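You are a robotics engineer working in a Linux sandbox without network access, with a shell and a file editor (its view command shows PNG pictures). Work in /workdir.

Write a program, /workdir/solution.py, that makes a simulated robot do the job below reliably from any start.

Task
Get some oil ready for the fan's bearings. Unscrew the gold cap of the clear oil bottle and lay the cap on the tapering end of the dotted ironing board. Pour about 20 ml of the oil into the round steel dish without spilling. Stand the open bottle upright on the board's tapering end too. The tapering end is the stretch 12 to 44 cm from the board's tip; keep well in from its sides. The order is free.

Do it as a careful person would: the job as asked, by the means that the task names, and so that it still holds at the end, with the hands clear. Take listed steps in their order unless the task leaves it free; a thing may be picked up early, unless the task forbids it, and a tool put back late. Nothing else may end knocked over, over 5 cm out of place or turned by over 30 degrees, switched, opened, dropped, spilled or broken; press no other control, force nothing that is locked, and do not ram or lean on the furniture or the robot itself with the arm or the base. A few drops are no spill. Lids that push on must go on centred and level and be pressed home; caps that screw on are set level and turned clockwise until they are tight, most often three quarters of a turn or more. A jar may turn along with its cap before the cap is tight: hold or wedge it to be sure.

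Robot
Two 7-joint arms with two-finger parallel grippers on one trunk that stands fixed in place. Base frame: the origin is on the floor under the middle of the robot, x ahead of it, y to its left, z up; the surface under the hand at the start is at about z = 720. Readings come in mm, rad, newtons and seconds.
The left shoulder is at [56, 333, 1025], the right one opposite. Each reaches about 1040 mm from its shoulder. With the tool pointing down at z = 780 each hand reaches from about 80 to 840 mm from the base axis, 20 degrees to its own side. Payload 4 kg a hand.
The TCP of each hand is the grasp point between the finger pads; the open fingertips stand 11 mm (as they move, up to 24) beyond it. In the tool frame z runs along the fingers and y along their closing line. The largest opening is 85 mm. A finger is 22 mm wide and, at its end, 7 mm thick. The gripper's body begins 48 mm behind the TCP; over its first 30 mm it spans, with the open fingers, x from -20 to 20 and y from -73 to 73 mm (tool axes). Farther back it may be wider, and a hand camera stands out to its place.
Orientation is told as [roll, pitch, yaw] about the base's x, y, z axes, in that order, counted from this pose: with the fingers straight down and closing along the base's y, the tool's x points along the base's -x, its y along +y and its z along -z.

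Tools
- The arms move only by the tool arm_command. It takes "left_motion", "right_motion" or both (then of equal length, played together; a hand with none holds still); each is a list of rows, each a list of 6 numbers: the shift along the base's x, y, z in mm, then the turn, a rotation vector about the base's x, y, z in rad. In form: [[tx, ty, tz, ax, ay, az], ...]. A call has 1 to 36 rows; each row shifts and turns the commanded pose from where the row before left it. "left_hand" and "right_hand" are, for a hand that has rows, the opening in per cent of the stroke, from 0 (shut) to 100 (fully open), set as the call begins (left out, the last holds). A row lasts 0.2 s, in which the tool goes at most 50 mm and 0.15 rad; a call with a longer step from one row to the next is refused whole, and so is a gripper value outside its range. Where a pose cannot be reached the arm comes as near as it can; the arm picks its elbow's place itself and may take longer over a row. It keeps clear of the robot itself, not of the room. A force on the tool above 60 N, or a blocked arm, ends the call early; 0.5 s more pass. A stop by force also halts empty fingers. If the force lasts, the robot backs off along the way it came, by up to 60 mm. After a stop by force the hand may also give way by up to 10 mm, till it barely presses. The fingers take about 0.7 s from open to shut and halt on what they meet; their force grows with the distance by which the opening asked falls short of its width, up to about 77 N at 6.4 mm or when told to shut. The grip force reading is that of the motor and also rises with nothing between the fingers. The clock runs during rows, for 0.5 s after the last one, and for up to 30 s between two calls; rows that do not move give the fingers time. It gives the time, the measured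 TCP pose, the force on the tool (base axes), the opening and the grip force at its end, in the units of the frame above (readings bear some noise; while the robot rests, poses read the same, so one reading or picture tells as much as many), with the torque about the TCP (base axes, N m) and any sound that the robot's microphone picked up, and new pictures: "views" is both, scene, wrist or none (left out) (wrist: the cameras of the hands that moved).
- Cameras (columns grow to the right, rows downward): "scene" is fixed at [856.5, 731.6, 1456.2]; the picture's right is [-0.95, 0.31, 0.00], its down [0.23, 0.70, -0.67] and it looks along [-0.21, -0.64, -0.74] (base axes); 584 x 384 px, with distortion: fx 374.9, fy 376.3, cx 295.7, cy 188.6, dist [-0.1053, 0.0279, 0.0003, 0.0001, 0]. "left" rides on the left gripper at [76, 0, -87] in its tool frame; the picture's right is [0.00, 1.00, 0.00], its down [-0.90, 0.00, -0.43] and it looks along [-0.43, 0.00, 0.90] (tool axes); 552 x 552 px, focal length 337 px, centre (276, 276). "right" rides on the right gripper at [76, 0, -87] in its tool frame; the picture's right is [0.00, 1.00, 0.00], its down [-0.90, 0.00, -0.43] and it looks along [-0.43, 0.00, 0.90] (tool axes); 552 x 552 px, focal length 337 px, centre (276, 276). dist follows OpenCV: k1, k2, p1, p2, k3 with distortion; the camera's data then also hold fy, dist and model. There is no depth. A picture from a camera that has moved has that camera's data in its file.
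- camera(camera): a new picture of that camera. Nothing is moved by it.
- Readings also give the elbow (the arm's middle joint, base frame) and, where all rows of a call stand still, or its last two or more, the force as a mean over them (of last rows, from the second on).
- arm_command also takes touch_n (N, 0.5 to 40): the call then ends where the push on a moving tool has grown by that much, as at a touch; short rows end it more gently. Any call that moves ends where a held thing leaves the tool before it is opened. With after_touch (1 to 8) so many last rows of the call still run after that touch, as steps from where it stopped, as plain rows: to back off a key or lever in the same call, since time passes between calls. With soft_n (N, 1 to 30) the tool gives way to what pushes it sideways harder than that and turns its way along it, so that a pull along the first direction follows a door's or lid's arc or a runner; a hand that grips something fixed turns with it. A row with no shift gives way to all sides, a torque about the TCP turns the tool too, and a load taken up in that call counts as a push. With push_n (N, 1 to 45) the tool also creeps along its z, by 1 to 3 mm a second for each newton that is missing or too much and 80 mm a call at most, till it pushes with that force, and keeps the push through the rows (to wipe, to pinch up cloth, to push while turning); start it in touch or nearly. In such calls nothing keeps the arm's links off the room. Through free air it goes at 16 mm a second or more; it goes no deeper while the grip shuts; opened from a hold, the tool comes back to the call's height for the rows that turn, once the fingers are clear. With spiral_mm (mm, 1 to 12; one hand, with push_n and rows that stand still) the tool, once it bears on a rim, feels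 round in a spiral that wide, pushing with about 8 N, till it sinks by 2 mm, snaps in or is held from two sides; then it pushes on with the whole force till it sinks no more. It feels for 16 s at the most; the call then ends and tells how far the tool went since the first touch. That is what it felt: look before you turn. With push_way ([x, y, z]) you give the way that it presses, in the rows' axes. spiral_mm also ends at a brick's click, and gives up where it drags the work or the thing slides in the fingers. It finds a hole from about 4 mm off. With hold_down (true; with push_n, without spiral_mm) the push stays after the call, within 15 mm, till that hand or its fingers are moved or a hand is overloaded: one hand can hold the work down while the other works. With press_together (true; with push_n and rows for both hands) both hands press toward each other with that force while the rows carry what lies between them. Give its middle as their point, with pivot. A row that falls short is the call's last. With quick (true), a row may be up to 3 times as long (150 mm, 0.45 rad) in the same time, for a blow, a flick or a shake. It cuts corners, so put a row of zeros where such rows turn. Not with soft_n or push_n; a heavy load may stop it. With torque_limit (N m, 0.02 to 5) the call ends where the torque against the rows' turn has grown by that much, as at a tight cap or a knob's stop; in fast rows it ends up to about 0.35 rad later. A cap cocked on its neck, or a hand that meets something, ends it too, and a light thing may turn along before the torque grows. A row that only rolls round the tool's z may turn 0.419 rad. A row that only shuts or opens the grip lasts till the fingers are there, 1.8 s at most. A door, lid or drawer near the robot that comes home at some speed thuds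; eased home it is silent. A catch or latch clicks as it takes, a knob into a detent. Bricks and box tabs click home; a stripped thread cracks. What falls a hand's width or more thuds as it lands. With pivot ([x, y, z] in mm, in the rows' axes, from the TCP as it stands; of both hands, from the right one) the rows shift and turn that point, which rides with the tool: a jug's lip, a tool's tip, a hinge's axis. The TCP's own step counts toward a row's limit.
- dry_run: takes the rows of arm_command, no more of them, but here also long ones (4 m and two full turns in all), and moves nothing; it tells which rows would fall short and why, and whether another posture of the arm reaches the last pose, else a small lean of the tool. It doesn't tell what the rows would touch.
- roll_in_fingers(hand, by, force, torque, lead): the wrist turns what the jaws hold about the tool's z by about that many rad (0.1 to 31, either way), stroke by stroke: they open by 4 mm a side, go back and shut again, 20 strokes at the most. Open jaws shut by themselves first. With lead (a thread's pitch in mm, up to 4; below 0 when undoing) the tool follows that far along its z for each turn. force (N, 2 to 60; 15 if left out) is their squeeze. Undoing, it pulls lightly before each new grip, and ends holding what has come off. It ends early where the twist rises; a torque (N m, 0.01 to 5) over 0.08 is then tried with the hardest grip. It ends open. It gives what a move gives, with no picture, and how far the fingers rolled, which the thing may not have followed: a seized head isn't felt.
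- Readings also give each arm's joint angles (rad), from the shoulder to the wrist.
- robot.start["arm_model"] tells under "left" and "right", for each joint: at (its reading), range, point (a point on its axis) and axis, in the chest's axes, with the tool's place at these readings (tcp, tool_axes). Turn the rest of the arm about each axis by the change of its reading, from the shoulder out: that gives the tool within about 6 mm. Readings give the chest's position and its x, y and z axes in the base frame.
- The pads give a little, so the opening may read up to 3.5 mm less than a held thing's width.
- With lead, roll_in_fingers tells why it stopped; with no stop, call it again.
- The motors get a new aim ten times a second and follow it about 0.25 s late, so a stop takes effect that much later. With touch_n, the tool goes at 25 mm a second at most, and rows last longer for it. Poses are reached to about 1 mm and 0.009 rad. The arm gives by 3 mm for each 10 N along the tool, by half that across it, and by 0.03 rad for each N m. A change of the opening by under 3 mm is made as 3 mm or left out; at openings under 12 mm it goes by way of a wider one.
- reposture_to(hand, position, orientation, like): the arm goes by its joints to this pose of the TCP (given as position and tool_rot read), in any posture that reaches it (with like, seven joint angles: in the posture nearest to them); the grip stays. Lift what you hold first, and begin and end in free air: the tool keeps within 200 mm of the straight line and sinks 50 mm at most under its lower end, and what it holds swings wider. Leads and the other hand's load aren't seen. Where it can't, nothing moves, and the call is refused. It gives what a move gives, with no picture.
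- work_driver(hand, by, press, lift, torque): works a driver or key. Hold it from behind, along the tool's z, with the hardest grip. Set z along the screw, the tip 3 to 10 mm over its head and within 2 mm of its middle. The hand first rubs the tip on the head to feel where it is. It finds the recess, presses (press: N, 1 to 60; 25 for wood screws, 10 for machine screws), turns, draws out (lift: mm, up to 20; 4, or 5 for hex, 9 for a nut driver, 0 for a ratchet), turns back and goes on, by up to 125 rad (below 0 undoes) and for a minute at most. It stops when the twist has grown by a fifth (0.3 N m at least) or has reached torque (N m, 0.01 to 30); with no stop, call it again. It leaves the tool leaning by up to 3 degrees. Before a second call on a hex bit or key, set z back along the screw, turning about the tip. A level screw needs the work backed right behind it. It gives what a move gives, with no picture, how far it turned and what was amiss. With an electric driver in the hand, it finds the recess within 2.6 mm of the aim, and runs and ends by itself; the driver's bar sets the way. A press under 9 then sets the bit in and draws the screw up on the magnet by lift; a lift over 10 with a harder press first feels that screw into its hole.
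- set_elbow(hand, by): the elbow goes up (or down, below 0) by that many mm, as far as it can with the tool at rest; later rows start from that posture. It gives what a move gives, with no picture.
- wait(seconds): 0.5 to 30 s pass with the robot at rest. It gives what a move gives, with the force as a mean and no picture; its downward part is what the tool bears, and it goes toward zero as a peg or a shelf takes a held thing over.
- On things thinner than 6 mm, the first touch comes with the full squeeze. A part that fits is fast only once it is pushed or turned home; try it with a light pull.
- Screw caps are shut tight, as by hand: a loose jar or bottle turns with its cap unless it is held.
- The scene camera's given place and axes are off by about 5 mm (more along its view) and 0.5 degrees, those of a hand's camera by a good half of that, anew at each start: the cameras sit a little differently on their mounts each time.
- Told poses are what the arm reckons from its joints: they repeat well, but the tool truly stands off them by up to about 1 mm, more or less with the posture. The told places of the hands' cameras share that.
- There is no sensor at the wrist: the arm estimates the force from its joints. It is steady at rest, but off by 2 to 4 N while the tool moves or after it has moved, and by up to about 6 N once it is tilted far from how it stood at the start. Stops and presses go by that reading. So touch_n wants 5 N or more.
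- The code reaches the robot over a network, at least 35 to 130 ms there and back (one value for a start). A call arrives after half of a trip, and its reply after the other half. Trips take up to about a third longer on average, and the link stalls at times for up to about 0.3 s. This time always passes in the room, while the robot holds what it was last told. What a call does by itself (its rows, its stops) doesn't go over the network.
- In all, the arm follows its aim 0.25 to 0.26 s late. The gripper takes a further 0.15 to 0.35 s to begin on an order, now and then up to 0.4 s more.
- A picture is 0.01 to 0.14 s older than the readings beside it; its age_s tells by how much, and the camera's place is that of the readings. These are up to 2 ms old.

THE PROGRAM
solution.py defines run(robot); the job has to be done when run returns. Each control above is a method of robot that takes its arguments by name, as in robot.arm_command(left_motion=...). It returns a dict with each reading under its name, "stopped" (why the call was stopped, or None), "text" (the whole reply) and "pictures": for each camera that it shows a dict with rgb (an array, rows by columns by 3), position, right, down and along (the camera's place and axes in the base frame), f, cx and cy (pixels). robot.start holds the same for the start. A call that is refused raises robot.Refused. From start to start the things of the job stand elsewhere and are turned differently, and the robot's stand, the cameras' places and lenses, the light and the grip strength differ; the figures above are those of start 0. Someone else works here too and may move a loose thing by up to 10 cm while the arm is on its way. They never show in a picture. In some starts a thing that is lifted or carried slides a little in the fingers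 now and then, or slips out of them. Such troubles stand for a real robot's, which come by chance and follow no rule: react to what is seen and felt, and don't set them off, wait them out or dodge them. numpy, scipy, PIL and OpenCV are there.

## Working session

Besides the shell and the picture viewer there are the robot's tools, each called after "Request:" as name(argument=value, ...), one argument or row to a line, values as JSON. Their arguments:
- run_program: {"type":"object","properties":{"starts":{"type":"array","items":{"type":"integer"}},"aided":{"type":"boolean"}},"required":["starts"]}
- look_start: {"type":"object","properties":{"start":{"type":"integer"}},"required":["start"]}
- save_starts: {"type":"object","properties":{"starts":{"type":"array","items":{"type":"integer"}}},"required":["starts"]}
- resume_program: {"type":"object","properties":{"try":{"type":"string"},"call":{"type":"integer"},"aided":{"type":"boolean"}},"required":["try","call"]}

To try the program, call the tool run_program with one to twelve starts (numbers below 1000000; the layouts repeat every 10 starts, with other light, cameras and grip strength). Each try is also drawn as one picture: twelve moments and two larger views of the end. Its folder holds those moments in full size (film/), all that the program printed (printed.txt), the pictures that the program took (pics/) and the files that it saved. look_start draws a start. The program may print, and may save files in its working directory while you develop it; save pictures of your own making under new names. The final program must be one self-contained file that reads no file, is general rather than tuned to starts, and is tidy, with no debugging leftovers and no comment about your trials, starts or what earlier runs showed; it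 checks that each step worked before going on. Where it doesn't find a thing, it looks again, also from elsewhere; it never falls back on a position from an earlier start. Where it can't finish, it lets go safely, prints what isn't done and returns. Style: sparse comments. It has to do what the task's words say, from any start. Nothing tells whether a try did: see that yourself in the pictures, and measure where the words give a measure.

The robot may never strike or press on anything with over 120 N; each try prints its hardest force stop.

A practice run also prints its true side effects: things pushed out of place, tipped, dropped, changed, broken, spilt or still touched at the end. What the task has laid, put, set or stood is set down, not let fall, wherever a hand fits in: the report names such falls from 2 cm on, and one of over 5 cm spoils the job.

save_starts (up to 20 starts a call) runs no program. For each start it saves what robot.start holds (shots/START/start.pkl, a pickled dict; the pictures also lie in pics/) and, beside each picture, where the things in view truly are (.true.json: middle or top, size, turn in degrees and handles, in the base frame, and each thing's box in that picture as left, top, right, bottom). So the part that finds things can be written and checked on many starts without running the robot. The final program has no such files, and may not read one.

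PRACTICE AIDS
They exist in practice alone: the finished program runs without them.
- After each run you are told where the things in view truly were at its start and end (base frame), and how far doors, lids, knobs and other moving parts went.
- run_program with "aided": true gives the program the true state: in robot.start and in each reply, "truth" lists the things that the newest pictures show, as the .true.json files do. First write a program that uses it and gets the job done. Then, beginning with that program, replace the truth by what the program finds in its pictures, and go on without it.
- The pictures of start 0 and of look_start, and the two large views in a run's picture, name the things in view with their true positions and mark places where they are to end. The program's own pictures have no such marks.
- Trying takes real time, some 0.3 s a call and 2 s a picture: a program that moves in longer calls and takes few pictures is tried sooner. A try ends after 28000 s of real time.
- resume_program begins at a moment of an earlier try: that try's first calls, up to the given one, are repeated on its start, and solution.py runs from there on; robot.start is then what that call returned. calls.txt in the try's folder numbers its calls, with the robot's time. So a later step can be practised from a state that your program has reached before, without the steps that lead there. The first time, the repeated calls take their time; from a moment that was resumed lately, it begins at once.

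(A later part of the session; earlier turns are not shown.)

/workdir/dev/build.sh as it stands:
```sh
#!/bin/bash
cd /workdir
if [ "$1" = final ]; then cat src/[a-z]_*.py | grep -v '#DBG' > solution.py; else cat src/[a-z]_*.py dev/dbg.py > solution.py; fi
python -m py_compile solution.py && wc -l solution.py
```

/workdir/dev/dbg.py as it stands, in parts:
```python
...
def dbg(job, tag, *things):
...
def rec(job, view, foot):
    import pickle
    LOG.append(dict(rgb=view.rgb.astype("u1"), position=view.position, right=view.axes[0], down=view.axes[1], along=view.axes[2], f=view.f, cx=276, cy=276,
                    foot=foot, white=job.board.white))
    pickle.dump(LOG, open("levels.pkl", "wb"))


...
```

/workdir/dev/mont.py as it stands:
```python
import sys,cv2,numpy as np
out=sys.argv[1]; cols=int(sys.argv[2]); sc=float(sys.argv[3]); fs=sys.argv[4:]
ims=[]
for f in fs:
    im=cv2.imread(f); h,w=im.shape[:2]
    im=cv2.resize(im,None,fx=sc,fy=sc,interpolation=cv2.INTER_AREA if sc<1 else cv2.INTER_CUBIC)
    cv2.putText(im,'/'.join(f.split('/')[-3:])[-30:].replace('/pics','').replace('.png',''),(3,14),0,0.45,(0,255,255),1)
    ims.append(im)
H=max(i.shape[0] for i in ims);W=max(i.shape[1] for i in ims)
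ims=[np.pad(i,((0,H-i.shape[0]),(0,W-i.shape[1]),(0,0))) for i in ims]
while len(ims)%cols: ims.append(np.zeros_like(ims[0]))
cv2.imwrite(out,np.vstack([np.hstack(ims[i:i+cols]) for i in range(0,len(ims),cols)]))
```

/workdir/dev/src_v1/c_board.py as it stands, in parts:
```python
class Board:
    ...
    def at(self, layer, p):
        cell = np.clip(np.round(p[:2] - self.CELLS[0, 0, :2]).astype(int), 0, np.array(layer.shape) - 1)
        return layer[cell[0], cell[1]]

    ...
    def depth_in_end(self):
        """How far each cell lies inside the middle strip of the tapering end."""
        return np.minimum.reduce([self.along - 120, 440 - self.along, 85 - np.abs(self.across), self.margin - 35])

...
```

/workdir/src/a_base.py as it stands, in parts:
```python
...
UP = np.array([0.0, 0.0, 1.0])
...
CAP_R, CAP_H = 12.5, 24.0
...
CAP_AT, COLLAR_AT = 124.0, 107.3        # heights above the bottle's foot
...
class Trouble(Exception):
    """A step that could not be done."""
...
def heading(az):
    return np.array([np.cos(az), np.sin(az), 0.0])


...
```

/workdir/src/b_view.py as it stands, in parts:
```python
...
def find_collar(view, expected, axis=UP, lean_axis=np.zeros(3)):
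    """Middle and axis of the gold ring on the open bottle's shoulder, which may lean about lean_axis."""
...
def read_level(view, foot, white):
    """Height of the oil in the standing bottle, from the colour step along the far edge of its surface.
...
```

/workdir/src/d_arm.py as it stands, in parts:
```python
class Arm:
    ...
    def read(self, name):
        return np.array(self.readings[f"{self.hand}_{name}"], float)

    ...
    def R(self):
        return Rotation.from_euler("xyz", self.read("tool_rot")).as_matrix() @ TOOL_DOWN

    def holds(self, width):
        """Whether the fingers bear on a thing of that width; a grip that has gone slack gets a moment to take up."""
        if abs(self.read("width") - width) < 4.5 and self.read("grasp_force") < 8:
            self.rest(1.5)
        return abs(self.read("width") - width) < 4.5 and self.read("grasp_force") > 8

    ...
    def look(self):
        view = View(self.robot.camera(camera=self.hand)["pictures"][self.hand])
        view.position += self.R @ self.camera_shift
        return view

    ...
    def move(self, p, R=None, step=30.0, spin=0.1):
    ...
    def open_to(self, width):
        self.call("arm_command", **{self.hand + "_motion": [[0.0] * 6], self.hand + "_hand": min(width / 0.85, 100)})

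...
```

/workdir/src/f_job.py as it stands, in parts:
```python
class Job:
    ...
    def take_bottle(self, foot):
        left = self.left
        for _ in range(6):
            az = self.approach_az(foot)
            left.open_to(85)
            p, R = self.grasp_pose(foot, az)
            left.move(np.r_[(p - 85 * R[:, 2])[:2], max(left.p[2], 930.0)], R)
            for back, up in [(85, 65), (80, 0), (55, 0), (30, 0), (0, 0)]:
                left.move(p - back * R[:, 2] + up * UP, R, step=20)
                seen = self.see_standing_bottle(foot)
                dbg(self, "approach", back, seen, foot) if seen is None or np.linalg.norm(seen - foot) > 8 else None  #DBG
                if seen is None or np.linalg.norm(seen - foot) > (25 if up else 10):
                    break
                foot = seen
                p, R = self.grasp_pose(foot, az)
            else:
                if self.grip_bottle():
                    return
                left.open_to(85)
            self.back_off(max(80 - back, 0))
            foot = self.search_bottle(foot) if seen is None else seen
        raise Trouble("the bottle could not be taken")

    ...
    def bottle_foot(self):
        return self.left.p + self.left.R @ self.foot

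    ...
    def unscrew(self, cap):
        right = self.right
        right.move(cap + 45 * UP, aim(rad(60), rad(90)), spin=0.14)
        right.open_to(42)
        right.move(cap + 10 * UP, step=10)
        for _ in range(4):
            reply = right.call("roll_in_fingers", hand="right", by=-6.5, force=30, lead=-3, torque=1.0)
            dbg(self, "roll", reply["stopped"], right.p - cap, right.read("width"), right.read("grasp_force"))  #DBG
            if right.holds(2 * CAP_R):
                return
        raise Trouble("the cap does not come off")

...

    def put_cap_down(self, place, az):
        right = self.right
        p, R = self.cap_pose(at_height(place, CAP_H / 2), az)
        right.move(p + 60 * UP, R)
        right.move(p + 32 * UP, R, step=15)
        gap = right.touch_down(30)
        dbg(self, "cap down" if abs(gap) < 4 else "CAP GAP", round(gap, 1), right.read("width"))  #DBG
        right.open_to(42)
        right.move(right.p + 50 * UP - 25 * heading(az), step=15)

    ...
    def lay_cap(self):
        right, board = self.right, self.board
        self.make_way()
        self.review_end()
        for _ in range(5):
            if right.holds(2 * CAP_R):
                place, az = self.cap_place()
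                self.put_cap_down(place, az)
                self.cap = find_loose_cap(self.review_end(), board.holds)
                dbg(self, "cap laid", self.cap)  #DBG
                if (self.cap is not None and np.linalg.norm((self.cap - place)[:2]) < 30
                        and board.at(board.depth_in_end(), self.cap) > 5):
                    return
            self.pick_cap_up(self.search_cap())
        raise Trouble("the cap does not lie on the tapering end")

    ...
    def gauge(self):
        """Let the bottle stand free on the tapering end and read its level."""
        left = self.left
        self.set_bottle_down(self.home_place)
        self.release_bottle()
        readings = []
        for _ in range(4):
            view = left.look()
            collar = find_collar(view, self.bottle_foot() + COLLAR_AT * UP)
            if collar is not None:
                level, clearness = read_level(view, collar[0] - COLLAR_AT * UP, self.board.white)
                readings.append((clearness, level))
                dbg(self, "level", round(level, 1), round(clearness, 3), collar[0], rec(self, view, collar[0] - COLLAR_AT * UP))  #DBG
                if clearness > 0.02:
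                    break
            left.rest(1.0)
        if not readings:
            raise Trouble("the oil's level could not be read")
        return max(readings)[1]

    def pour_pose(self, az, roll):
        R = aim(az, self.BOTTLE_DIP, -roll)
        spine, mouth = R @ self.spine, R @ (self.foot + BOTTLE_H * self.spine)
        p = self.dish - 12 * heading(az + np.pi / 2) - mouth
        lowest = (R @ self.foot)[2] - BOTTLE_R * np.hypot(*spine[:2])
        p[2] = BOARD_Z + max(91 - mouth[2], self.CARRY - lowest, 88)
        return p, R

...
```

View /workdir/runs/017_start50/film.png

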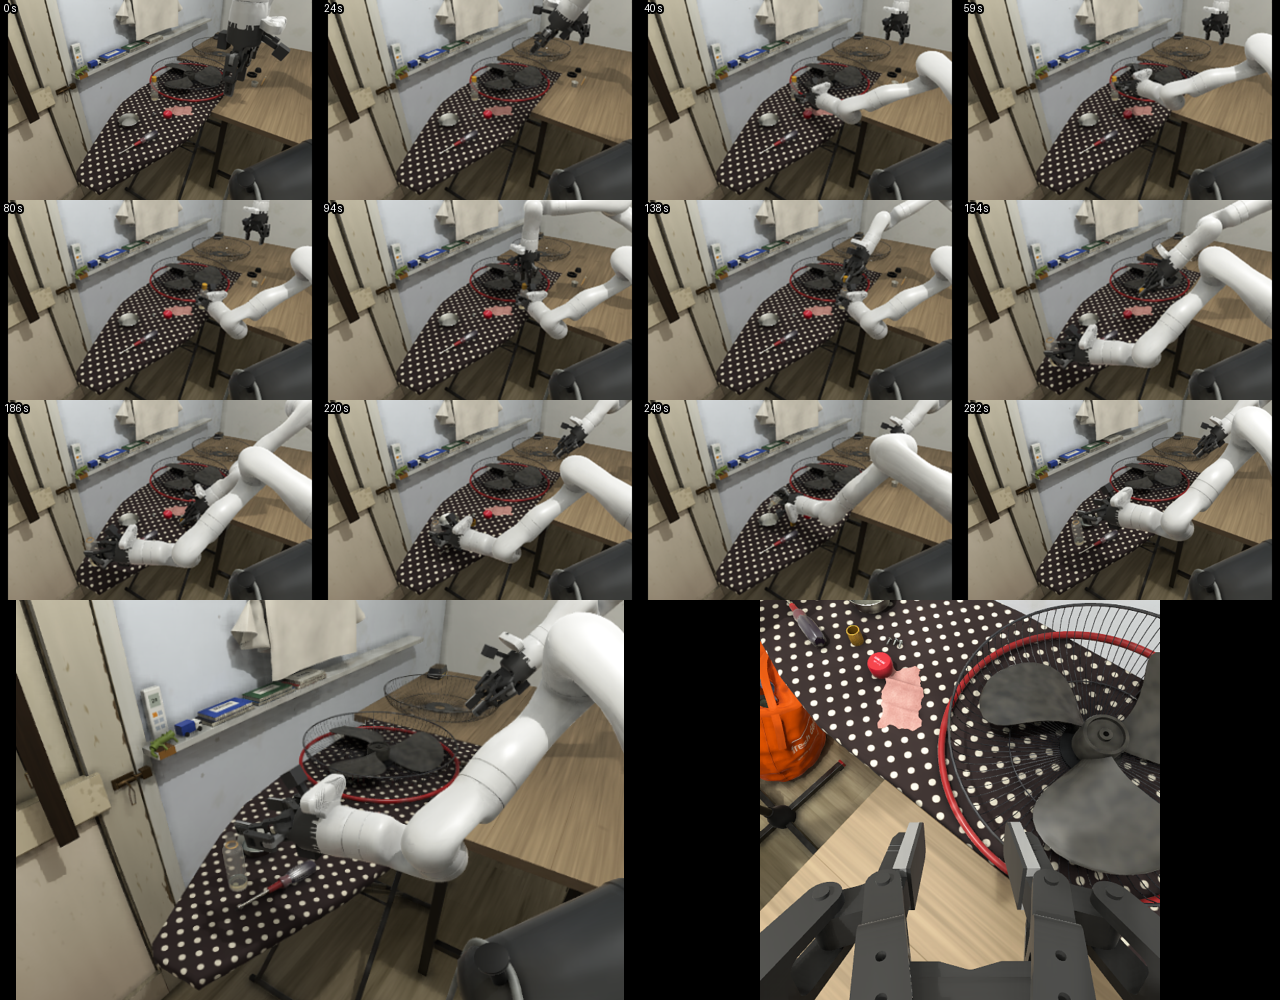

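```bash
cd /workdir; python - <<'E'
p='src/f_job.py'; s=open(p).read()
def rep(a,b,n=1):
    global s
    assert s.count(a)==n,(a,s.count(a))
    s=s.replace(a,b)
rep('''            left.move(np.r_[(p - 85 * R[:, 2])[:2], max(left.p[2], 930.0)], R)
            for back, up in [(85, 65), (80, 0), (55, 0), (30, 0), (0, 0)]:
                left.move(p - back * R[:, 2] + up * UP, R, step=20)
''','''            for back, up in [(85, 125), (85, 65), (80, 0), (55, 0), (30, 0), (0, 0)]:
                left.move(p - back * R[:, 2] + up * UP, R, step=20 + up / 10)
''')
rep('''        right.open_to(42)
        right.move(right.p + 50 * UP - 25 * heading(az), step=15)
''','''        held = right.holds(2 * CAP_R)
        right.open_to(42)
        right.move(right.p + 50 * UP - 25 * heading(az), step=15)
        return held
''')
rep('''    def put_cap_down(self, place, az):
''','''    def put_cap_down(self, place, az):
        """Tells whether the cap was in the fingers all the way down."""
''')
rep('''                self.put_cap_down(place, az)
                self.cap''','''                laid = self.put_cap_down(place, az)
                self.cap''')
rep('''                if (self.cap is not None and np.linalg.norm((self.cap - place)[:2]) < 30
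                        and board.at(board.depth_in_end(), self.cap) > 5):
''','''                if laid and self.cap is not None and board.at(board.depth_in_end(), self.cap) > 10:
''')
old=s[s.index("        readings = []\n        for _ in range(4):\n            view = left.look()\n            collar"):s.index("    def pour_pose")]
new='''        p, foot, readings = left.p, self.bottle_foot(), []
        for back, up in [(0, 0), (0, 0), (12, 0), (0, 15), (25, 0), (12, 15)]:
            if readings or back or up:
                left.move(p - back * left.R[:, 2] + up * UP, step=8)
            view = left.look()
            collar = find_collar(view, foot + COLLAR_AT * UP)
            if collar is not None:
                readings.append(read_level(view, collar[0] - COLLAR_AT * UP, self.board.white))
                dbg(self, "level" if readings[-1][1] > 0.025 else "LEVEL", np.round(readings[-1], 3).tolist(), collar[0], rec(self, view, collar[0] - COLLAR_AT * UP))  #DBG
                if readings[-1][1] > 0.025:
                    break
        self.foot = left.R.T @ (foot - left.p)
        if not readings:
            raise Trouble("the oil's level could not be read")
        levels, clearness = np.array(readings).T
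        agree = np.abs(levels - levels[:, None]) < 2
        return np.median(levels[agree[np.argmax(agree @ clearness)]])

'''
s=s.replace(old,new)
open(p,'w').write(s)
E
dev/build.sh; grep -h " level" runs/0*/log.txt | awk '{print $4}' | sort -n | head -20 | tr '\n' ' '
```

```text
1144 solution.py
0.041 0.042 0.046 0.05 0.051 0.051 0.053 0.054 0.055 0.055 0.057 0.061 0.061 0.063 0.064 0.066 0.067 0.07 0.07 0.072 
```

Request:
run_program(
  starts=[32,33,34,35,36,37,38,39],
  aided=true,
)

```text
start 32: the program ran to its end; ended at 224 s after 122 calls; force stops 0; side effects: none; picture: runs/018_start32/film.png
truly, at the start (base frame, mm): oil bottle middle [1003.0, 49.0, 786.0], turned 160.0 degrees; ironing board nose top [845.0, 240.0, 720.0], turned -90.0 degrees; steel parts dish middle [919.0, 191.0, 733.0], turned -22.0 degrees; fan motor middle [303.0, 491.0, 1073.0], turned to -0.0 degrees (shut -42.0, open 42.0); speed dial middle [313.0, 436.0, 861.0], turned to 0.0 degrees (shut 0.0, open 135.0); motor cover middle [247.0, 449.0, 1106.0], turned -53.0 degrees; swing knob middle [353.0, 528.0, 1118.0], slid to 0.0 (shut 0.0, open 9.0); motor shaft middle [225.0, 432.0, 1119.0], turned to -0.0 degrees (shut 0.0, open 360.0); fan cord middle [357.0, 492.0, 749.0]; fan column middle [284.0, 475.0, 772.0], slid to -0.0 (shut -100.0, open 150.0); cross-head screwdriver middle [782.0, 271.0, 733.0], turned 76.0 degrees
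truly, at the end (base frame, mm): oil bottle middle [856.0, 302.0, 786.0], turned 174.0 degrees; ironing board nose top [845.0, 240.0, 720.0], turned -90.0 degrees; steel parts dish middle [919.0, 191.0, 733.0], turned -22.0 degrees; cross-head screwdriver middle [782.0, 271.0, 733.0], turned 76.0 degrees; oil bottle cap middle [802.0, 120.0, 732.0], turned 42.0 degrees; cover screw middle [847.0, 83.0, 723.0], turned -80.0 degrees; cover screw middle [853.0, 72.0, 723.0], turned -73.0 degrees; grease tin lid middle [790.0, 45.0, 737.0], turned -90.0 degrees; grease tin middle [790.0, 45.0, 730.0], turned -90.0 degrees; cover screw middle [856.0, 61.0, 723.0], turned -65.0 degrees; small oil cup middle [520.0, -500.0, 734.0], turned -90.0 degrees; fan propeller middle [889.0, -361.0, 756.0], turned -40.0 degrees; pink rag middle [769.0, -24.0, 722.0], its own corners [[694.0, -35.0, 720.0], [745.0, -92.0, 721.0], [835.0, -10.0, 720.0], [801.0, 41.0, 720.0]], 100% lying open; front guard middle [888.0, -345.0, 756.0], turned -90.0 degrees; rim ring middle [885.0, -340.0, 727.0], turned -90.0 degrees
truly, parts that move: fan motor turns from -42 (shut) to 42 (open) degrees: -0 at the start, -0 to -0 on the way, -0 at the end; speed dial turns from 0 (shut) to 135 (open) degrees: 0 at the start, 0 to 0 on the way, 0 at the end; swing knob slides from 0 (shut) to 9 (open) mm: 0 at the start, 0 to 0 on the way, 0 at the end; motor shaft turns from 0 (shut) to 360 (open) degrees: -0 at the start, -0 to -0 on the way, -0 at the end; fan column slides from -100 (shut) to 150 (open) mm: -0 at the start, -0 to -0 on the way, -0 at the end; rim ring clip turns from 0 (shut) to 80 (open) degrees: 80 at the start, 80 to 80 on the way, 80 at the end; door bolt slides from 0 (shut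) to 34 (open) mm: 0 at the start, 0 to 0 on the way, 0 at the end
217.6 poured [96.5 96.6] 33.5 19.8 sw-0.9

start 33: the program ran to its end; ended at 220 s after 120 calls; force stops 0; side effects: none; picture: runs/018_start33/film.png
truly, at the start (base frame, mm): oil bottle middle [682.0, 112.0, 786.0], turned 139.0 degrees; ironing board nose top [845.0, 240.0, 720.0], turned -90.0 degrees; steel parts dish middle [932.0, 220.0, 733.0], turned 115.0 degrees; speed dial middle [313.0, 436.0, 861.0], turned to 0.0 degrees (shut 0.0, open 135.0); fan motor middle [303.0, 491.0, 1073.0], turned to -0.0 degrees (shut -42.0, open 42.0); swing knob middle [353.0, 528.0, 1118.0], slid to 0.0 (shut 0.0, open 9.0); tilt neck middle [271.0, 467.0, 996.0], turned to 25.0 degrees (shut 0.0, open 25.0); motor cover middle [247.0, 449.0, 1106.0], turned -53.0 degrees; oil bottle cap middle [682.0, 112.0, 844.0], turned 139.0 degrees; fan cord middle [357.0, 492.0, 749.0]; motor shaft middle [225.0, 432.0, 1119.0], turned to -0.0 degrees (shut 0.0, open 360.0); fan column middle [284.0, 475.0, 772.0], slid to -0.0 (shut -100.0, open 150.0); cross-head screwdriver middle [782.0, 271.0, 733.0], turned 76.0 degrees; fan plug middle [308.0, 563.0, 761.0], turned -160.0 degrees
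truly, at the end (base frame, mm): oil bottle middle [859.0, 311.0, 786.0], turned 133.0 degrees; ironing board nose top [845.0, 240.0, 720.0], turned -90.0 degrees; steel parts dish middle [932.0, 220.0, 733.0], turned 115.0 degrees; cross-head screwdriver middle [782.0, 271.0, 733.0], turned 76.0 degrees; oil bottle cap middle [808.0, 119.0, 732.0], turned 2.0 degrees; cover screw middle [847.0, 83.0, 723.0], turned -80.0 degrees; cover screw middle [853.0, 72.0, 723.0], turned -73.0 degrees; grease tin lid middle [790.0, 45.0, 737.0], turned -90.0 degrees; grease tin middle [790.0, 45.0, 730.0], turned -90.0 degrees; cover screw middle [856.0, 61.0, 723.0], turned -65.0 degrees; small oil cup middle [520.0, -500.0, 734.0], turned -90.0 degrees; fan propeller middle [889.0, -361.0, 756.0], turned -40.0 degrees; pink rag middle [769.0, -24.0, 722.0], its own corners [[694.0, -35.0, 720.0], [745.0, -92.0, 721.0], [835.0, -10.0, 720.0], [801.0, 41.0, 720.0]], 100% lying open; front guard middle [888.0, -345.0, 756.0], turned -90.0 degrees; rim ring middle [885.0, -340.0, 727.0], turned -90.0 degrees
truly, parts that move: speed dial turns from 0 (shut) to 135 (open) degrees: 0 at the start, 0 to 0 on the way, 0 at the end; fan motor turns from -42 (shut) to 42 (open) degrees: -0 at the start, -0 to -0 on the way, -0 at the end; swing knob slides from 0 (shut) to 9 (open) mm: 0 at the start, 0 to 0 on the way, 0 at the end; tilt neck turns from 0 (shut) to 25 (open) degrees: 25 at the start, 25 to 25 on the way, 25 at the end; motor shaft turns from 0 (shut) to 360 (open) degrees: -0 at the start, -0 to -0 on the way, -0 at the end; fan column slides from -100 (shut) to 150 (open) mm: -0 at the start, -0 to -0 on the way, -0 at the end; rim ring clip turns from 0 (shut)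 to 80 (open) degrees: 80 at the start, 80 to 80 on the way, 80 at the end; door bolt slides from 0 (shut) to 34 (open) mm: 0 at the start, 0 to 0 on the way, 0 at the end
213.5 poured [96.4 96.3] 33.6 20.4 sw-1.2

start 34: the program ran to its end; ended at 252 s after 153 calls; force stops 0; side effects: none; picture: runs/018_start34/film.png
truly, at the start (base frame, mm): oil bottle middle [777.0, 168.0, 786.0], turned -129.0 degrees; ironing board nose top [845.0, 290.0, 720.0], turned -90.0 degrees; steel parts dish middle [900.0, 355.0, 733.0], turned 76.0 degrees; fan motor middle [303.0, 541.0, 1073.0], turned to -0.0 degrees (shut -42.0, open 42.0); tilt neck middle [271.0, 517.0, 996.0], turned to 25.0 degrees (shut 0.0, open 25.0); speed dial middle [313.0, 486.0, 861.0], turned to 0.0 degrees (shut 0.0, open 135.0); motor cover middle [247.0, 499.0, 1106.0], turned -53.0 degrees; fan cord middle [357.0, 542.0, 749.0]; fan column middle [284.0, 525.0, 772.0], slid to -0.0 (shut -100.0, open 150.0); fan plug middle [308.0, 613.0, 761.0], turned -160.0 degrees; oil bottle cap middle [777.0, 168.0, 844.0], turned -129.0 degrees; cross-head screwdriver middle [782.0, 321.0, 733.0], turned 76.0 degrees
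truly, at the end (base frame, mm): oil bottle middle [866.0, 246.0, 786.0], turned -130.0 degrees; ironing board nose top [845.0, 290.0, 720.0], turned -90.0 degrees; steel parts dish middle [900.0, 355.0, 733.0], turned 76.0 degrees; cross-head screwdriver middle [782.0, 321.0, 733.0], turned 76.0 degrees; oil bottle cap middle [815.0, 178.0, 732.0], turned 109.0 degrees; grease tin lid middle [790.0, 95.0, 737.0], turned -90.0 degrees; cover screw middle [847.0, 133.0, 723.0], turned -80.0 degrees; cover screw middle [853.0, 122.0, 723.0], turned -73.0 degrees; grease tin middle [790.0, 95.0, 730.0], turned -90.0 degrees; cover screw middle [856.0, 111.0, 723.0], turned -65.0 degrees; pink rag middle [769.0, 26.0, 722.0], its own corners [[694.0, 15.0, 720.0], [745.0, -42.0, 721.0], [835.0, 40.0, 720.0], [801.0, 91.0, 720.0]], 100% lying open; small oil cup middle [520.0, -450.0, 734.0], turned -90.0 degrees; fan propeller middle [889.0, -311.0, 756.0], turned -40.0 degrees; front guard middle [888.0, -295.0, 756.0], turned -90.0 degrees; rim ring middle [885.0, -290.0, 727.0], turned -90.0 degrees
truly, parts that move: fan motor turns from -42 (shut) to 42 (open) degrees: -0 at the start, -0 to -0 on the way, -0 at the end; tilt neck turns from 0 (shut) to 25 (open) degrees: 25 at the start, 25 to 25 on the way, 25 at the end; speed dial turns from 0 (shut) to 135 (open) degrees: 0 at the start, 0 to 0 on the way, 0 at the end; fan column slides from -100 (shut) to 150 (open) mm: -0 at the start, -0 to -0 on the way, -0 at the end; rim ring clip turns from 0 (shut) to 80 (open) degrees: 80 at the start, 80 to 80 on the way, 80 at the end; door bolt slides from 0 (shut) to 34 (open) mm: 0 at the start, 0 to 0 on the way, 0 at the end
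 46.0 approach 0 [774.5 165.  720. ] sw-0.9
 52.7 SEARCH [774.5 166.7 720. ] sw-0.6
 67.3 SLID [ 0.1 -0.3  0.2] 5.4 sw-1.0
 83.5 UNSEEN  sw-1.0
245.6 poured [96.7 96.7] 32.7 20.6 sw-1.0

start 35: the program ran to its end; ended at 226 s after 128 calls; force stops 0; side effects: none; picture: runs/018_start35/film.png
truly, at the start (base frame, mm): oil bottle middle [1001.0, 44.0, 786.0], turned -96.0 degrees; ironing board nose top [845.0, 240.0, 720.0], turned -90.0 degrees; steel parts dish middle [909.0, 286.0, 733.0], turned -18.0 degrees; speed dial middle [313.0, 436.0, 861.0], turned to 0.0 degrees (shut 0.0, open 135.0); fan motor middle [303.0, 491.0, 1073.0], turned to -0.0 degrees (shut -42.0, open 42.0); swing knob middle [353.0, 528.0, 1118.0], slid to 0.0 (shut 0.0, open 9.0); motor cover middle [247.0, 449.0, 1106.0], turned -53.0 degrees; motor shaft middle [225.0, 432.0, 1119.0], turned to -0.0 degrees (shut 0.0, open 360.0); fan cord middle [357.0, 492.0, 749.0]; fan column middle [284.0, 475.0, 772.0], slid to -0.0 (shut -100.0, open 150.0); cross-head screwdriver middle [782.0, 271.0, 733.0], turned 76.0 degrees; pink rag middle [769.0, -24.0, 722.0], its own corners [[694.0, -35.0, 720.0], [745.0, -92.0, 721.0], [835.0, -10.0, 720.0], [801.0, 41.0, 720.0]], 100% lying open; fan plug middle [308.0, 563.0, 761.0], turned -160.0 degrees; grease tin lid middle [790.0, 45.0, 737.0], turned -90.0 degrees; grease tin middle [790.0, 45.0, 730.0], turned -90.0 degrees; rim ring clip middle [644.0, -466.0, 727.0], turned to 80.0 degrees (shut 0.0, open 80.0)
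truly, at the end (base frame, mm): oil bottle middle [873.0, 178.0, 786.0], turned -87.0 degrees; ironing board nose top [845.0, 240.0, 720.0], turned -90.0 degrees; steel parts dish middle [909.0, 286.0, 733.0], turned -18.0 degrees; cross-head screwdriver middle [782.0, 271.0, 733.0], turned 76.0 degrees; oil bottle cap middle [808.0, 123.0, 732.0], turned 149.0 degrees; grease tin lid middle [790.0, 45.0, 737.0], turned -90.0 degrees; cover screw middle [847.0, 83.0, 723.0], turned -80.0 degrees; grease tin middle [790.0, 45.0, 730.0], turned -90.0 degrees; cover screw middle [853.0, 72.0, 723.0], turned -73.0 degrees; cover screw middle [856.0, 61.0, 723.0], turned -65.0 degrees; pink rag middle [769.0, -24.0, 722.0], its own corners [[694.0, -35.0, 720.0], [745.0, -92.0, 721.0], [835.0, -10.0, 720.0], [801.0, 41.0, 720.0]], 100% lying open; small oil cup middle [520.0, -500.0, 734.0], turned -90.0 degrees; fan propeller middle [889.0, -361.0, 756.0], turned -40.0 degrees; front guard middle [888.0, -345.0, 756.0], turned -90.0 degrees; rim ring middle [885.0, -340.0, 727.0], turned -90.0 degrees
truly, parts that move: speed dial turns from 0 (shut) to 135 (open) degrees: 0 at the start, 0 to 0 on the way, 0 at the end; fan motor turns from -42 (shut) to 42 (open) degrees: -0 at the start, -0 to -0 on the way, -0 at the end; swing knob slides from 0 (shut) to 9 (open) mm: 0 at the start, 0 to 0 on the way, 0 at the end; motor shaft turns from 0 (shut) to 360 (open) degrees: -0 at the start, -0 to -0 on the way, -0 at the end; fan column slides from -100 (shut) to 150 (open) mm: -0 at the start, -0 to -0 on the way, -0 at the end; rim ring clip turns from 0 (shut) to 80 (open) degrees: 80 at the start, 80 to 80 on the way, 80 at the end; door bolt slides from 0 (shut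) to 34 (open) mm: 0 at the start, 0 to 0 on the way, 0 at the end
217.0 LEVEL [15.168, 0.018] [872.6 177.9 827.3] sw-0.9
218.0 LEVEL [15.541, 0.023] [872.5 178.  827.4] sw-0.9
219.5 poured [96.5 96.4] 33.3 19.7 sw-0.9

start 36: the program ran to its end; ended at 267 s after 201 calls; force stops 0; side effects: oil bottle is still touched; picture: runs/018_start36/film.png
truly, at the start (base frame, mm): oil bottle middle [873.0, 1.0, 786.0], turned -17.0 degrees; ironing board nose top [845.0, 240.0, 720.0], turned -90.0 degrees; steel parts dish middle [935.0, 146.0, 733.0], turned 113.0 degrees; speed dial middle [313.0, 436.0, 861.0], turned to 0.0 degrees (shut 0.0, open 135.0); tilt neck middle [271.0, 467.0, 996.0], turned to 25.0 degrees (shut 0.0, open 25.0); fan motor middle [303.0, 491.0, 1073.0], turned to -0.0 degrees (shut -42.0, open 42.0); motor cover middle [247.0, 449.0, 1106.0], turned -53.0 degrees; motor shaft middle [225.0, 432.0, 1119.0], turned to -0.0 degrees (shut 0.0, open 360.0); fan cord middle [357.0, 492.0, 749.0]; fan column middle [284.0, 475.0, 772.0], slid to -0.0 (shut -100.0, open 150.0); cross-head screwdriver middle [782.0, 271.0, 733.0], turned 76.0 degrees; small oil cup middle [520.0, -500.0, 734.0], turned -90.0 degrees; rim ring clip middle [644.0, -466.0, 727.0], turned to 80.0 degrees (shut 0.0, open 80.0); pink rag middle [769.0, -24.0, 722.0], its own corners [[694.0, -35.0, 720.0], [745.0, -92.0, 721.0], [835.0, -10.0, 720.0], [801.0, 41.0, 720.0]], 100% lying open; fan plug middle [308.0, 563.0, 761.0], turned -160.0 degrees; oil bottle cap middle [873.0, 1.0, 844.0], turned -17.0 degrees
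truly, at the end (base frame, mm): oil bottle middle [885.0, 396.0, 788.0], turned 9.0 degrees; ironing board nose top [845.0, 240.0, 720.0], turned -90.0 degrees; steel parts dish middle [935.0, 146.0, 733.0], turned 113.0 degrees; cross-head screwdriver middle [782.0, 271.0, 733.0], turned 76.0 degrees; oil bottle cap middle [809.0, 121.0, 732.0], turned -125.0 degrees; cover screw middle [847.0, 83.0, 723.0], turned -80.0 degrees; cover screw middle [853.0, 72.0, 723.0], turned -73.0 degrees; cover screw middle [856.0, 61.0, 723.0], turned -65.0 degrees; belt buckle middle [1221.0, 471.0, 945.0], turned -90.0 degrees; grease tin lid middle [790.0, 45.0, 737.0], turned -90.0 degrees; grease tin middle [790.0, 45.0, 730.0], turned -90.0 degrees; fan propeller middle [889.0, -361.0, 756.0], turned -40.0 degrees; pink rag middle [769.0, -24.0, 722.0], its own corners [[694.0, -35.0, 720.0], [745.0, -92.0, 721.0], [835.0, -10.0, 720.0], [801.0, 41.0, 720.0]], 100% lying open; front guard middle [888.0, -345.0, 756.0], turned -90.0 degrees; rim ring middle [885.0, -340.0, 727.0], turned -90.0 degrees; door bolt middle [1257.0, 268.0, 817.0], slid to 0.0 (shut 0.0, open 34.0)
truly, parts that move: speed dial turns from 0 (shut) to 135 (open) degrees: 0 at the start, 0 to 0 on the way, 0 at the end; tilt neck turns from 0 (shut) to 25 (open) degrees: 25 at the start, 25 to 25 on the way, 25 at the end; fan motor turns from -42 (shut) to 42 (open) degrees: -0 at the start, -0 to -0 on the way, -0 at the end; motor shaft turns from 0 (shut) to 360 (open) degrees: -0 at the start, -0 to -0 on the way, -0 at the end; fan column slides from -100 (shut) to 150 (open) mm: -0 at the start, -0 to -0 on the way, -0 at the end; rim ring clip turns from 0 (shut) to 80 (open) degrees: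 80 at the start, 80 to 80 on the way, 80 at the end; door bolt slides from 0 (shut) to 34 (open) mm: 0 at the start, 0 to 0 on the way, 0 at the end
133.2 SLID [-3.4 -0.2 -3.5] -1.5 sw-1.0
147.7 UNSEEN  sw-1.0
175.2 UNSEEN  sw-0.9
177.5 UNSEEN  sw-0.9
183.1 UNSEEN  sw-0.9
183.1 GAP 30.2 [856.9 243.2 750.2] [-1.2  1.2  2.6] sw-0.9
185.3 UNSEEN  sw-0.9
187.5 UNSEEN  sw-0.9
193.2 UNSEEN  sw-0.9
193.2 GAP 30.4 [860.9 310.1 750.4] [-1.8  1.7  1.4] sw-0.9
195.3 UNSEEN  sw-0.9
197.8 UNSEEN  sw-0.9
203.6 UNSEEN  sw-0.9
203.6 GAP 30.2 [832.5 191.7 750.2] [-2.2  1.1  0.8] sw-0.9
Trouble: the bottle did not meet the board
205.4 UNSEEN  sw-0.8
208.3 UNSEEN  sw-0.9
214.1 UNSEEN  sw-0.9
214.1 GAP 30.2 [864.5 356.8 750.2] [-2.2  0.5  3.3] sw-0.9
216.2 UNSEEN  sw-0.9
218.2 UNSEEN  sw-0.9
224.0 UNSEEN  sw-0.9
224.0 GAP 30.2 [886.7 274.4 750.2] [-2.6 -1.   1.8] sw-0.9
226.2 UNSEEN  sw-0.9
227.9 UNSEEN  sw-0.9
233.8 UNSEEN  sw-0.9
233.8 GAP 30.2 [894.8 236.1 750.2] [-1.8 -0.1  1.9] sw-0.9
Trouble: the bottle did not meet the board
235.4 UNSEEN  sw-0.8
237.3 UNSEEN  sw-0.8
242.3 UNSEEN  sw-0.9
242.3 GAP 30.4 [937.3 256.7 750.4] [-0.7 -0.7  2.3] sw-0.9
243.8 UNSEEN  sw-0.8
245.6 UNSEEN  sw-0.8
250.3 UNSEEN  sw-0.8
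250.3 GAP 30.5 [928.3 301.9 750.5] [-3.9  1.6  4.9] sw-0.8
251.6 UNSEEN  sw-0.8
253.4 UNSEEN  sw-0.9
258.3 UNSEEN  sw-0.8
258.3 GAP 32.6 [915.4 346.7 752.6] [-2.3 -0.4  1.7] sw-0.8
259.7 UNSEEN  sw-0.8
261.6 UNSEEN  sw-0.9
266.4 UNSEEN  sw-0.8
266.4 GAP 32.8 [893.2 394.8 752.8] [-3.1 -2.1  2. ] sw-0.8
Trouble: no place was found for the bottle
Not done: oil poured, bottle stood, left hand clear

start 37: the program ran to its end; ended at 220 s after 122 calls; force stops 0; side effects: none; picture: runs/018_start37/film.png
truly, at the start (base frame, mm): oil bottle middle [723.0, 127.0, 786.0], turned 50.0 degrees; ironing board nose top [845.0, 240.0, 720.0], turned -90.0 degrees; steel parts dish middle [914.0, 293.0, 733.0], turned 122.0 degrees; swing knob middle [353.0, 528.0, 1118.0], slid to 0.0 (shut 0.0, open 9.0); fan motor middle [303.0, 491.0, 1073.0], turned to -0.0 degrees (shut -42.0, open 42.0); fan cord middle [357.0, 492.0, 749.0]; fan plug middle [308.0, 563.0, 761.0], turned -160.0 degrees; fan column middle [283.0, 475.0, 772.0], slid to -0.0 (shut -100.0, open 150.0); oil bottle cap middle [723.0, 127.0, 844.0], turned 50.0 degrees; cross-head screwdriver middle [782.0, 271.0, 733.0], turned 76.0 degrees
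truly, at the end (base frame, mm): oil bottle middle [861.0, 190.0, 786.0], turned 36.0 degrees; ironing board nose top [845.0, 240.0, 720.0], turned -90.0 degrees; steel parts dish middle [914.0, 293.0, 733.0], turned 122.0 degrees; cross-head screwdriver middle [782.0, 271.0, 733.0], turned 76.0 degrees; oil bottle cap middle [809.0, 121.0, 732.0], turned -87.0 degrees; grease tin lid middle [790.0, 45.0, 737.0], turned -90.0 degrees; cover screw middle [847.0, 83.0, 723.0], turned -80.0 degrees; cover screw middle [853.0, 72.0, 723.0], turned -73.0 degrees; grease tin middle [790.0, 45.0, 730.0], turned -90.0 degrees; cover screw middle [856.0, 61.0, 723.0], turned -65.0 degrees; pink rag middle [769.0, -24.0, 722.0], its own corners [[694.0, -35.0, 720.0], [745.0, -92.0, 721.0], [835.0, -10.0, 720.0], [801.0, 41.0, 720.0]], 100% lying open; small oil cup middle [520.0, -500.0, 734.0], turned -90.0 degrees; fan propeller middle [889.0, -361.0, 756.0], turned -40.0 degrees; front guard middle [888.0, -345.0, 756.0], turned -90.0 degrees; rim ring middle [885.0, -340.0, 727.0], turned -90.0 degrees
truly, parts that move: swing knob slides from 0 (shut) to 9 (open) mm: 0 at the start, 0 to 0 on the way, 0 at the end; fan motor turns from -42 (shut) to 42 (open) degrees: -0 at the start, -0 to -0 on the way, -0 at the end; fan column slides from -100 (shut) to 150 (open) mm: -0 at the start, -0 to -0 on the way, -0 at the end; rim ring clip turns from 0 (shut) to 80 (open) degrees: 80 at the start, 80 to 80 on the way, 80 at the end; door bolt slides from 0 (shut) to 34 (open) mm: 0 at the start, 0 to 0 on the way, 0 at the end
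213.2 poured [97.  97.1] 31.8 21.8 sw-1.1

start 38: the simulator could not run this start; take another

start 39: the program ran to its end; ended at 314 s after 191 calls; force stops 0; side effects: none; picture: runs/018_start39/film.png
truly, at the start (base frame, mm): oil bottle middle [919.0, 6.0, 786.0], turned -13.0 degrees; ironing board nose top [845.0, 240.0, 720.0], turned -90.0 degrees; steel parts dish middle [938.0, 161.0, 733.0], turned -138.0 degrees; motor cover middle [247.0, 449.0, 1106.0], turned -53.0 degrees; motor shaft middle [225.0, 432.0, 1119.0], turned to -0.0 degrees (shut 0.0, open 360.0); fan motor middle [303.0, 491.0, 1073.0], turned to -0.0 degrees (shut -42.0, open 42.0); speed dial middle [313.0, 436.0, 861.0], turned to 0.0 degrees (shut 0.0, open 135.0); swing knob middle [353.0, 528.0, 1118.0], slid to 0.0 (shut 0.0, open 9.0); fan column middle [283.0, 475.0, 772.0], slid to -0.0 (shut -100.0, open 150.0); fan cord middle [357.0, 492.0, 749.0]
truly, at the end (base frame, mm): oil bottle middle [856.0, 244.0, 786.0], turned 9.0 degrees; ironing board nose top [845.0, 240.0, 720.0], turned -90.0 degrees; steel parts dish middle [939.0, 162.0, 733.0], turned -137.0 degrees; cross-head screwdriver middle [782.0, 271.0, 733.0], turned 76.0 degrees; oil bottle cap middle [800.0, 118.0, 732.0], turned -123.0 degrees; cover screw middle [847.0, 83.0, 723.0], turned -80.0 degrees; grease tin lid middle [790.0, 45.0, 737.0], turned -90.0 degrees; cover screw middle [853.0, 72.0, 723.0], turned -73.0 degrees; grease tin middle [790.0, 45.0, 730.0], turned -90.0 degrees; cover screw middle [856.0, 61.0, 723.0], turned -65.0 degrees; pink rag middle [769.0, -24.0, 722.0], its own corners [[694.0, -35.0, 720.0], [745.0, -92.0, 721.0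], [835.0, -10.0, 720.0], [801.0, 41.0, 720.0]], 100% lying open; small oil cup middle [520.0, -500.0, 734.0], turned -90.0 degrees; fan propeller middle [889.0, -361.0, 756.0], turned -40.0 degrees; front guard middle [888.0, -345.0, 756.0], turned -90.0 degrees; rim ring middle [885.0, -340.0, 727.0], turned -90.0 degrees
truly, parts that move: motor shaft turns from 0 (shut) to 360 (open) degrees: -0 at the start, -0 to -0 on the way, -0 at the end; fan motor turns from -42 (shut) to 42 (open) degrees: -0 at the start, -0 to -0 on the way, -0 at the end; speed dial turns from 0 (shut) to 135 (open) degrees: 0 at the start, 0 to 0 on the way, 0 at the end; swing knob slides from 0 (shut) to 9 (open) mm: 0 at the start, 0 to 0 on the way, 0 at the end; fan column slides from -100 (shut) to 150 (open) mm: -0 at the start, -0 to -0 on the way, -0 at the end; rim ring clip turns from 0 (shut) to 80 (open) degrees: 80 at the start, 80 to 80 on the way, 80 at the end; door bolt slides from 0 (shut) to 34 (open) mm: 0 at the start, 0 to 0 on the way, 0 at the end
126.0 SLID [-4.7  0.1 -3.5] -1.9 sw-0.9
221.7 SLID [-4.2 -0.2 -5.1] -3.0 sw-0.9
230.1 GAP 21.6 [892.5 119.5 741.5] [-0.5  1.1 -2.7] sw-0.8
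247.8 SLID [-4.5 -0.4 -2.8] -4.0 sw-0.9
267.4 SLID [-7.   0.2 -7.5] -4.2 sw-0.9
282.9 SLID [-3.6  0.4 -2.5] -4.3 sw-0.9
306.9 poured [97.  97.2] 31.8 20.8 sw-0.9
```

```bash
cd /workdir; grep -n "^ *1[34][0-9]\.[0-9] l" runs/018_start36/trace.txt | cut -c1-190; grep -n "camera" runs/018_start36/calls.txt | sed -n '18,28p' | tr '\n' ';'; ls runs/018_start36/pics | grep png | sed -n '22,34p' | tr '\n' ' '; echo; ls runs/018_start34/pics | grep png | sed -n '4,28p' | tr '\n' ' '; head -14 runs/018_start34/log.txt | cut -c1-150
```

```text
41: 130.2 l arm_co n=8 p=[778.2, 311.4, 832.9] w=37.6 g=54.1 F=[-3.0, -2.3, 1.4]  | tle [784.0, 312.0, 832.0] tilt 0 rel [ 0.4 -0.2  5.9] | cap [658.0, -216.0, 893.0] tilt 0 rel [-0.1  0.9 1
42: 133.2 l arm_co n=8 p=[811.3, 451.6, 832.8] w=37.2 g=45.4 F=[-2.7, 0.0, 1.5]  | tle [815.0, 453.0, 829.0] tilt 2 rel [-2.9 -0.   4.7] | cap [658.0, -216.0, 893.0] tilt 0 rel [-0.   0.8 12
43: 134.4 l arm_co n=1 p=[812.9, 452.5, 833.2] w=37.2 g=45.5 F=[-4.0, 1.1, 0.6]  | tle [816.0, 454.0, 830.0] tilt 0 rel [-2.3 -0.4  4.1] | cap [658.0, -216.0, 893.0] tilt 0 rel [-0.1  0.8 12
44: 140.2 l arm_co n=29 p=[813.6, 452.7, 789.9] w=37.2 g=45.7 F=[-3.4, 1.4, 2.4] stopped in row 26 (left hand): the force on the tool changed by as much as was asked; the commanded pose now 
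45: 141.3 l arm_co n=1 p=[813.6, 452.8, 789.9] w=46.4 g=0.2 F=[-3.3, 1.5, 1.9]  | tle [817.0, 454.0, 786.0] tilt 0 rel [-2.9  0.   4.4] | cap [658.0, -216.0, 893.0] tilt 0 rel [-0.1  0.9 12.
46: 142.5 l arm_co n=1 p=[813.6, 452.7, 789.9] w=62.0 g=0.1 F=[-3.2, 1.5, 1.8]  | tle [817.0, 454.0, 786.0] tilt 0 rel [-2.9 -0.1  4.5] | cap [658.0, -216.0, 893.0] tilt 0 rel [-0.1  0.9 12.
47: 143.4 l arm_co n=1 p=[811.3, 451.3, 788.6] w=62.0 g=0.0 F=[-3.4, 1.9, 1.4]  | tle [817.0, 454.0, 786.0] tilt 0 rel [-1.2 -0.6  6.7] | cap [658.0, -216.0, 893.0] tilt 0 rel [-0.1  0.8 12.
48: 145.2 l arm_co n=1 p=[811.1, 451.2, 788.4] w=37.2 g=46.2 F=[-3.0, 2.9, 1.6]  | tle [817.0, 454.0, 787.0] tilt 0 rel [-0.  -0.6  6.7] | cap [658.0, -216.0, 893.0] tilt 0 rel [-0.1  0.8 12
49: 147.7 l arm_co n=6 p=[811.1, 451.6, 833.0] w=37.2 g=46.0 F=[-2.1, 0.9, -1.4]  | tle [814.0, 453.0, 802.0] tilt 12 rel [-29.6  -0.4   9.6] | cap [658.0, -216.0, 893.0] tilt 0 rel [-0.1  0
49:49 108.1 s camera;55:55 119.5 s camera;57:57 121.2 s camera;58:58 121.3 s camera;60:60 123.2 s camera;62:62 125.5 s camera;64:64 128.0 s camera;66:66 130.3 s camera;68:68 133.3 s camera;71:71 140.3 s camera;74:74 142.6 s camera;068_right.png 070_left.png 071_left.png 073_left.png 075_left.png 078_left.png 080_left.png 082_left.png 086_left.png 089_left.png 092_left.png 095_left.png 096_left.png 
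008_left.png 011_left.png 014_left.png 017_left.png 019_left.png 022_left.png 024_left.png 026_left.png 028_left.png 034_left.png 038_left.png 040_left.png 042_left.png 045_left.png 047_left.png 049_left.png 052_left.png 054_left.png 055_left.png 059_left.png 062_left.png 066_left.png 068_left.png 069_left.png 071_left.png  35.7 survey [812.  556.6 720. ] [898.3 351.7 720. ] 0.89 [array([776.7, 162.2, 844. ]), array([777.2, 166. , 844. ])] sw-0.9
 46.0 approach 0 [774.5 165.  720. ] sw-0.9
 52.7 SEARCH [774.5 166.7 720. ] sw-0.6
 64.8 gripped [-2.2 -3.4  0.5] [-66.4   0.   18.9] 1.1 sw-1.1
 64.8 work place [683. -68. 720.] 41.6 sw-1.1
 67.3 SLID [ 0.1 -0.3  0.2] 5.4 sw-1.0
 74.8 set down 0.7 [762.8 166.6 720.7] [2.1 2.6 5.4] sw-1.1
 81.5 gripped [-2.5 -2.8  0.5] [-65.7  -0.   18.4] 1.3 sw-1.1
 83.5 UNSEEN  sw-1.0
 95.2 set down 0.2 [683.7 -68.4 720.2] [ 1.3 -0.5  4.9] sw-1.1
106.5 sight [684.1 -71.   -0.7   2.4] [-0.7  2.4  2. ] [0.2 1.6 2.2] [-0.1  0.  -0.  -0.   0.1  0. ] sw-1.1
136.8 roll it has come off its thread and is still held [-0.3  0.3 19.4] 24.0 78.7 sw-1.1
152.2 cap up [ -0.8  -1.2 126.9] 24.3 35.5 sw-1.0
168.1 overlook [897.5 357.  720. ] [898.3 351.7 720. ] 0.84 sw-1.1
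```

```bash
cd /workdir; python dev/mont.py /tmp/m.png 4 0.7 runs/018_start36/pics/09{2,5}_left.png runs/018_start34/pics/0{28,49,52,54,66,68}_left.png
```

```text
(no output)
```

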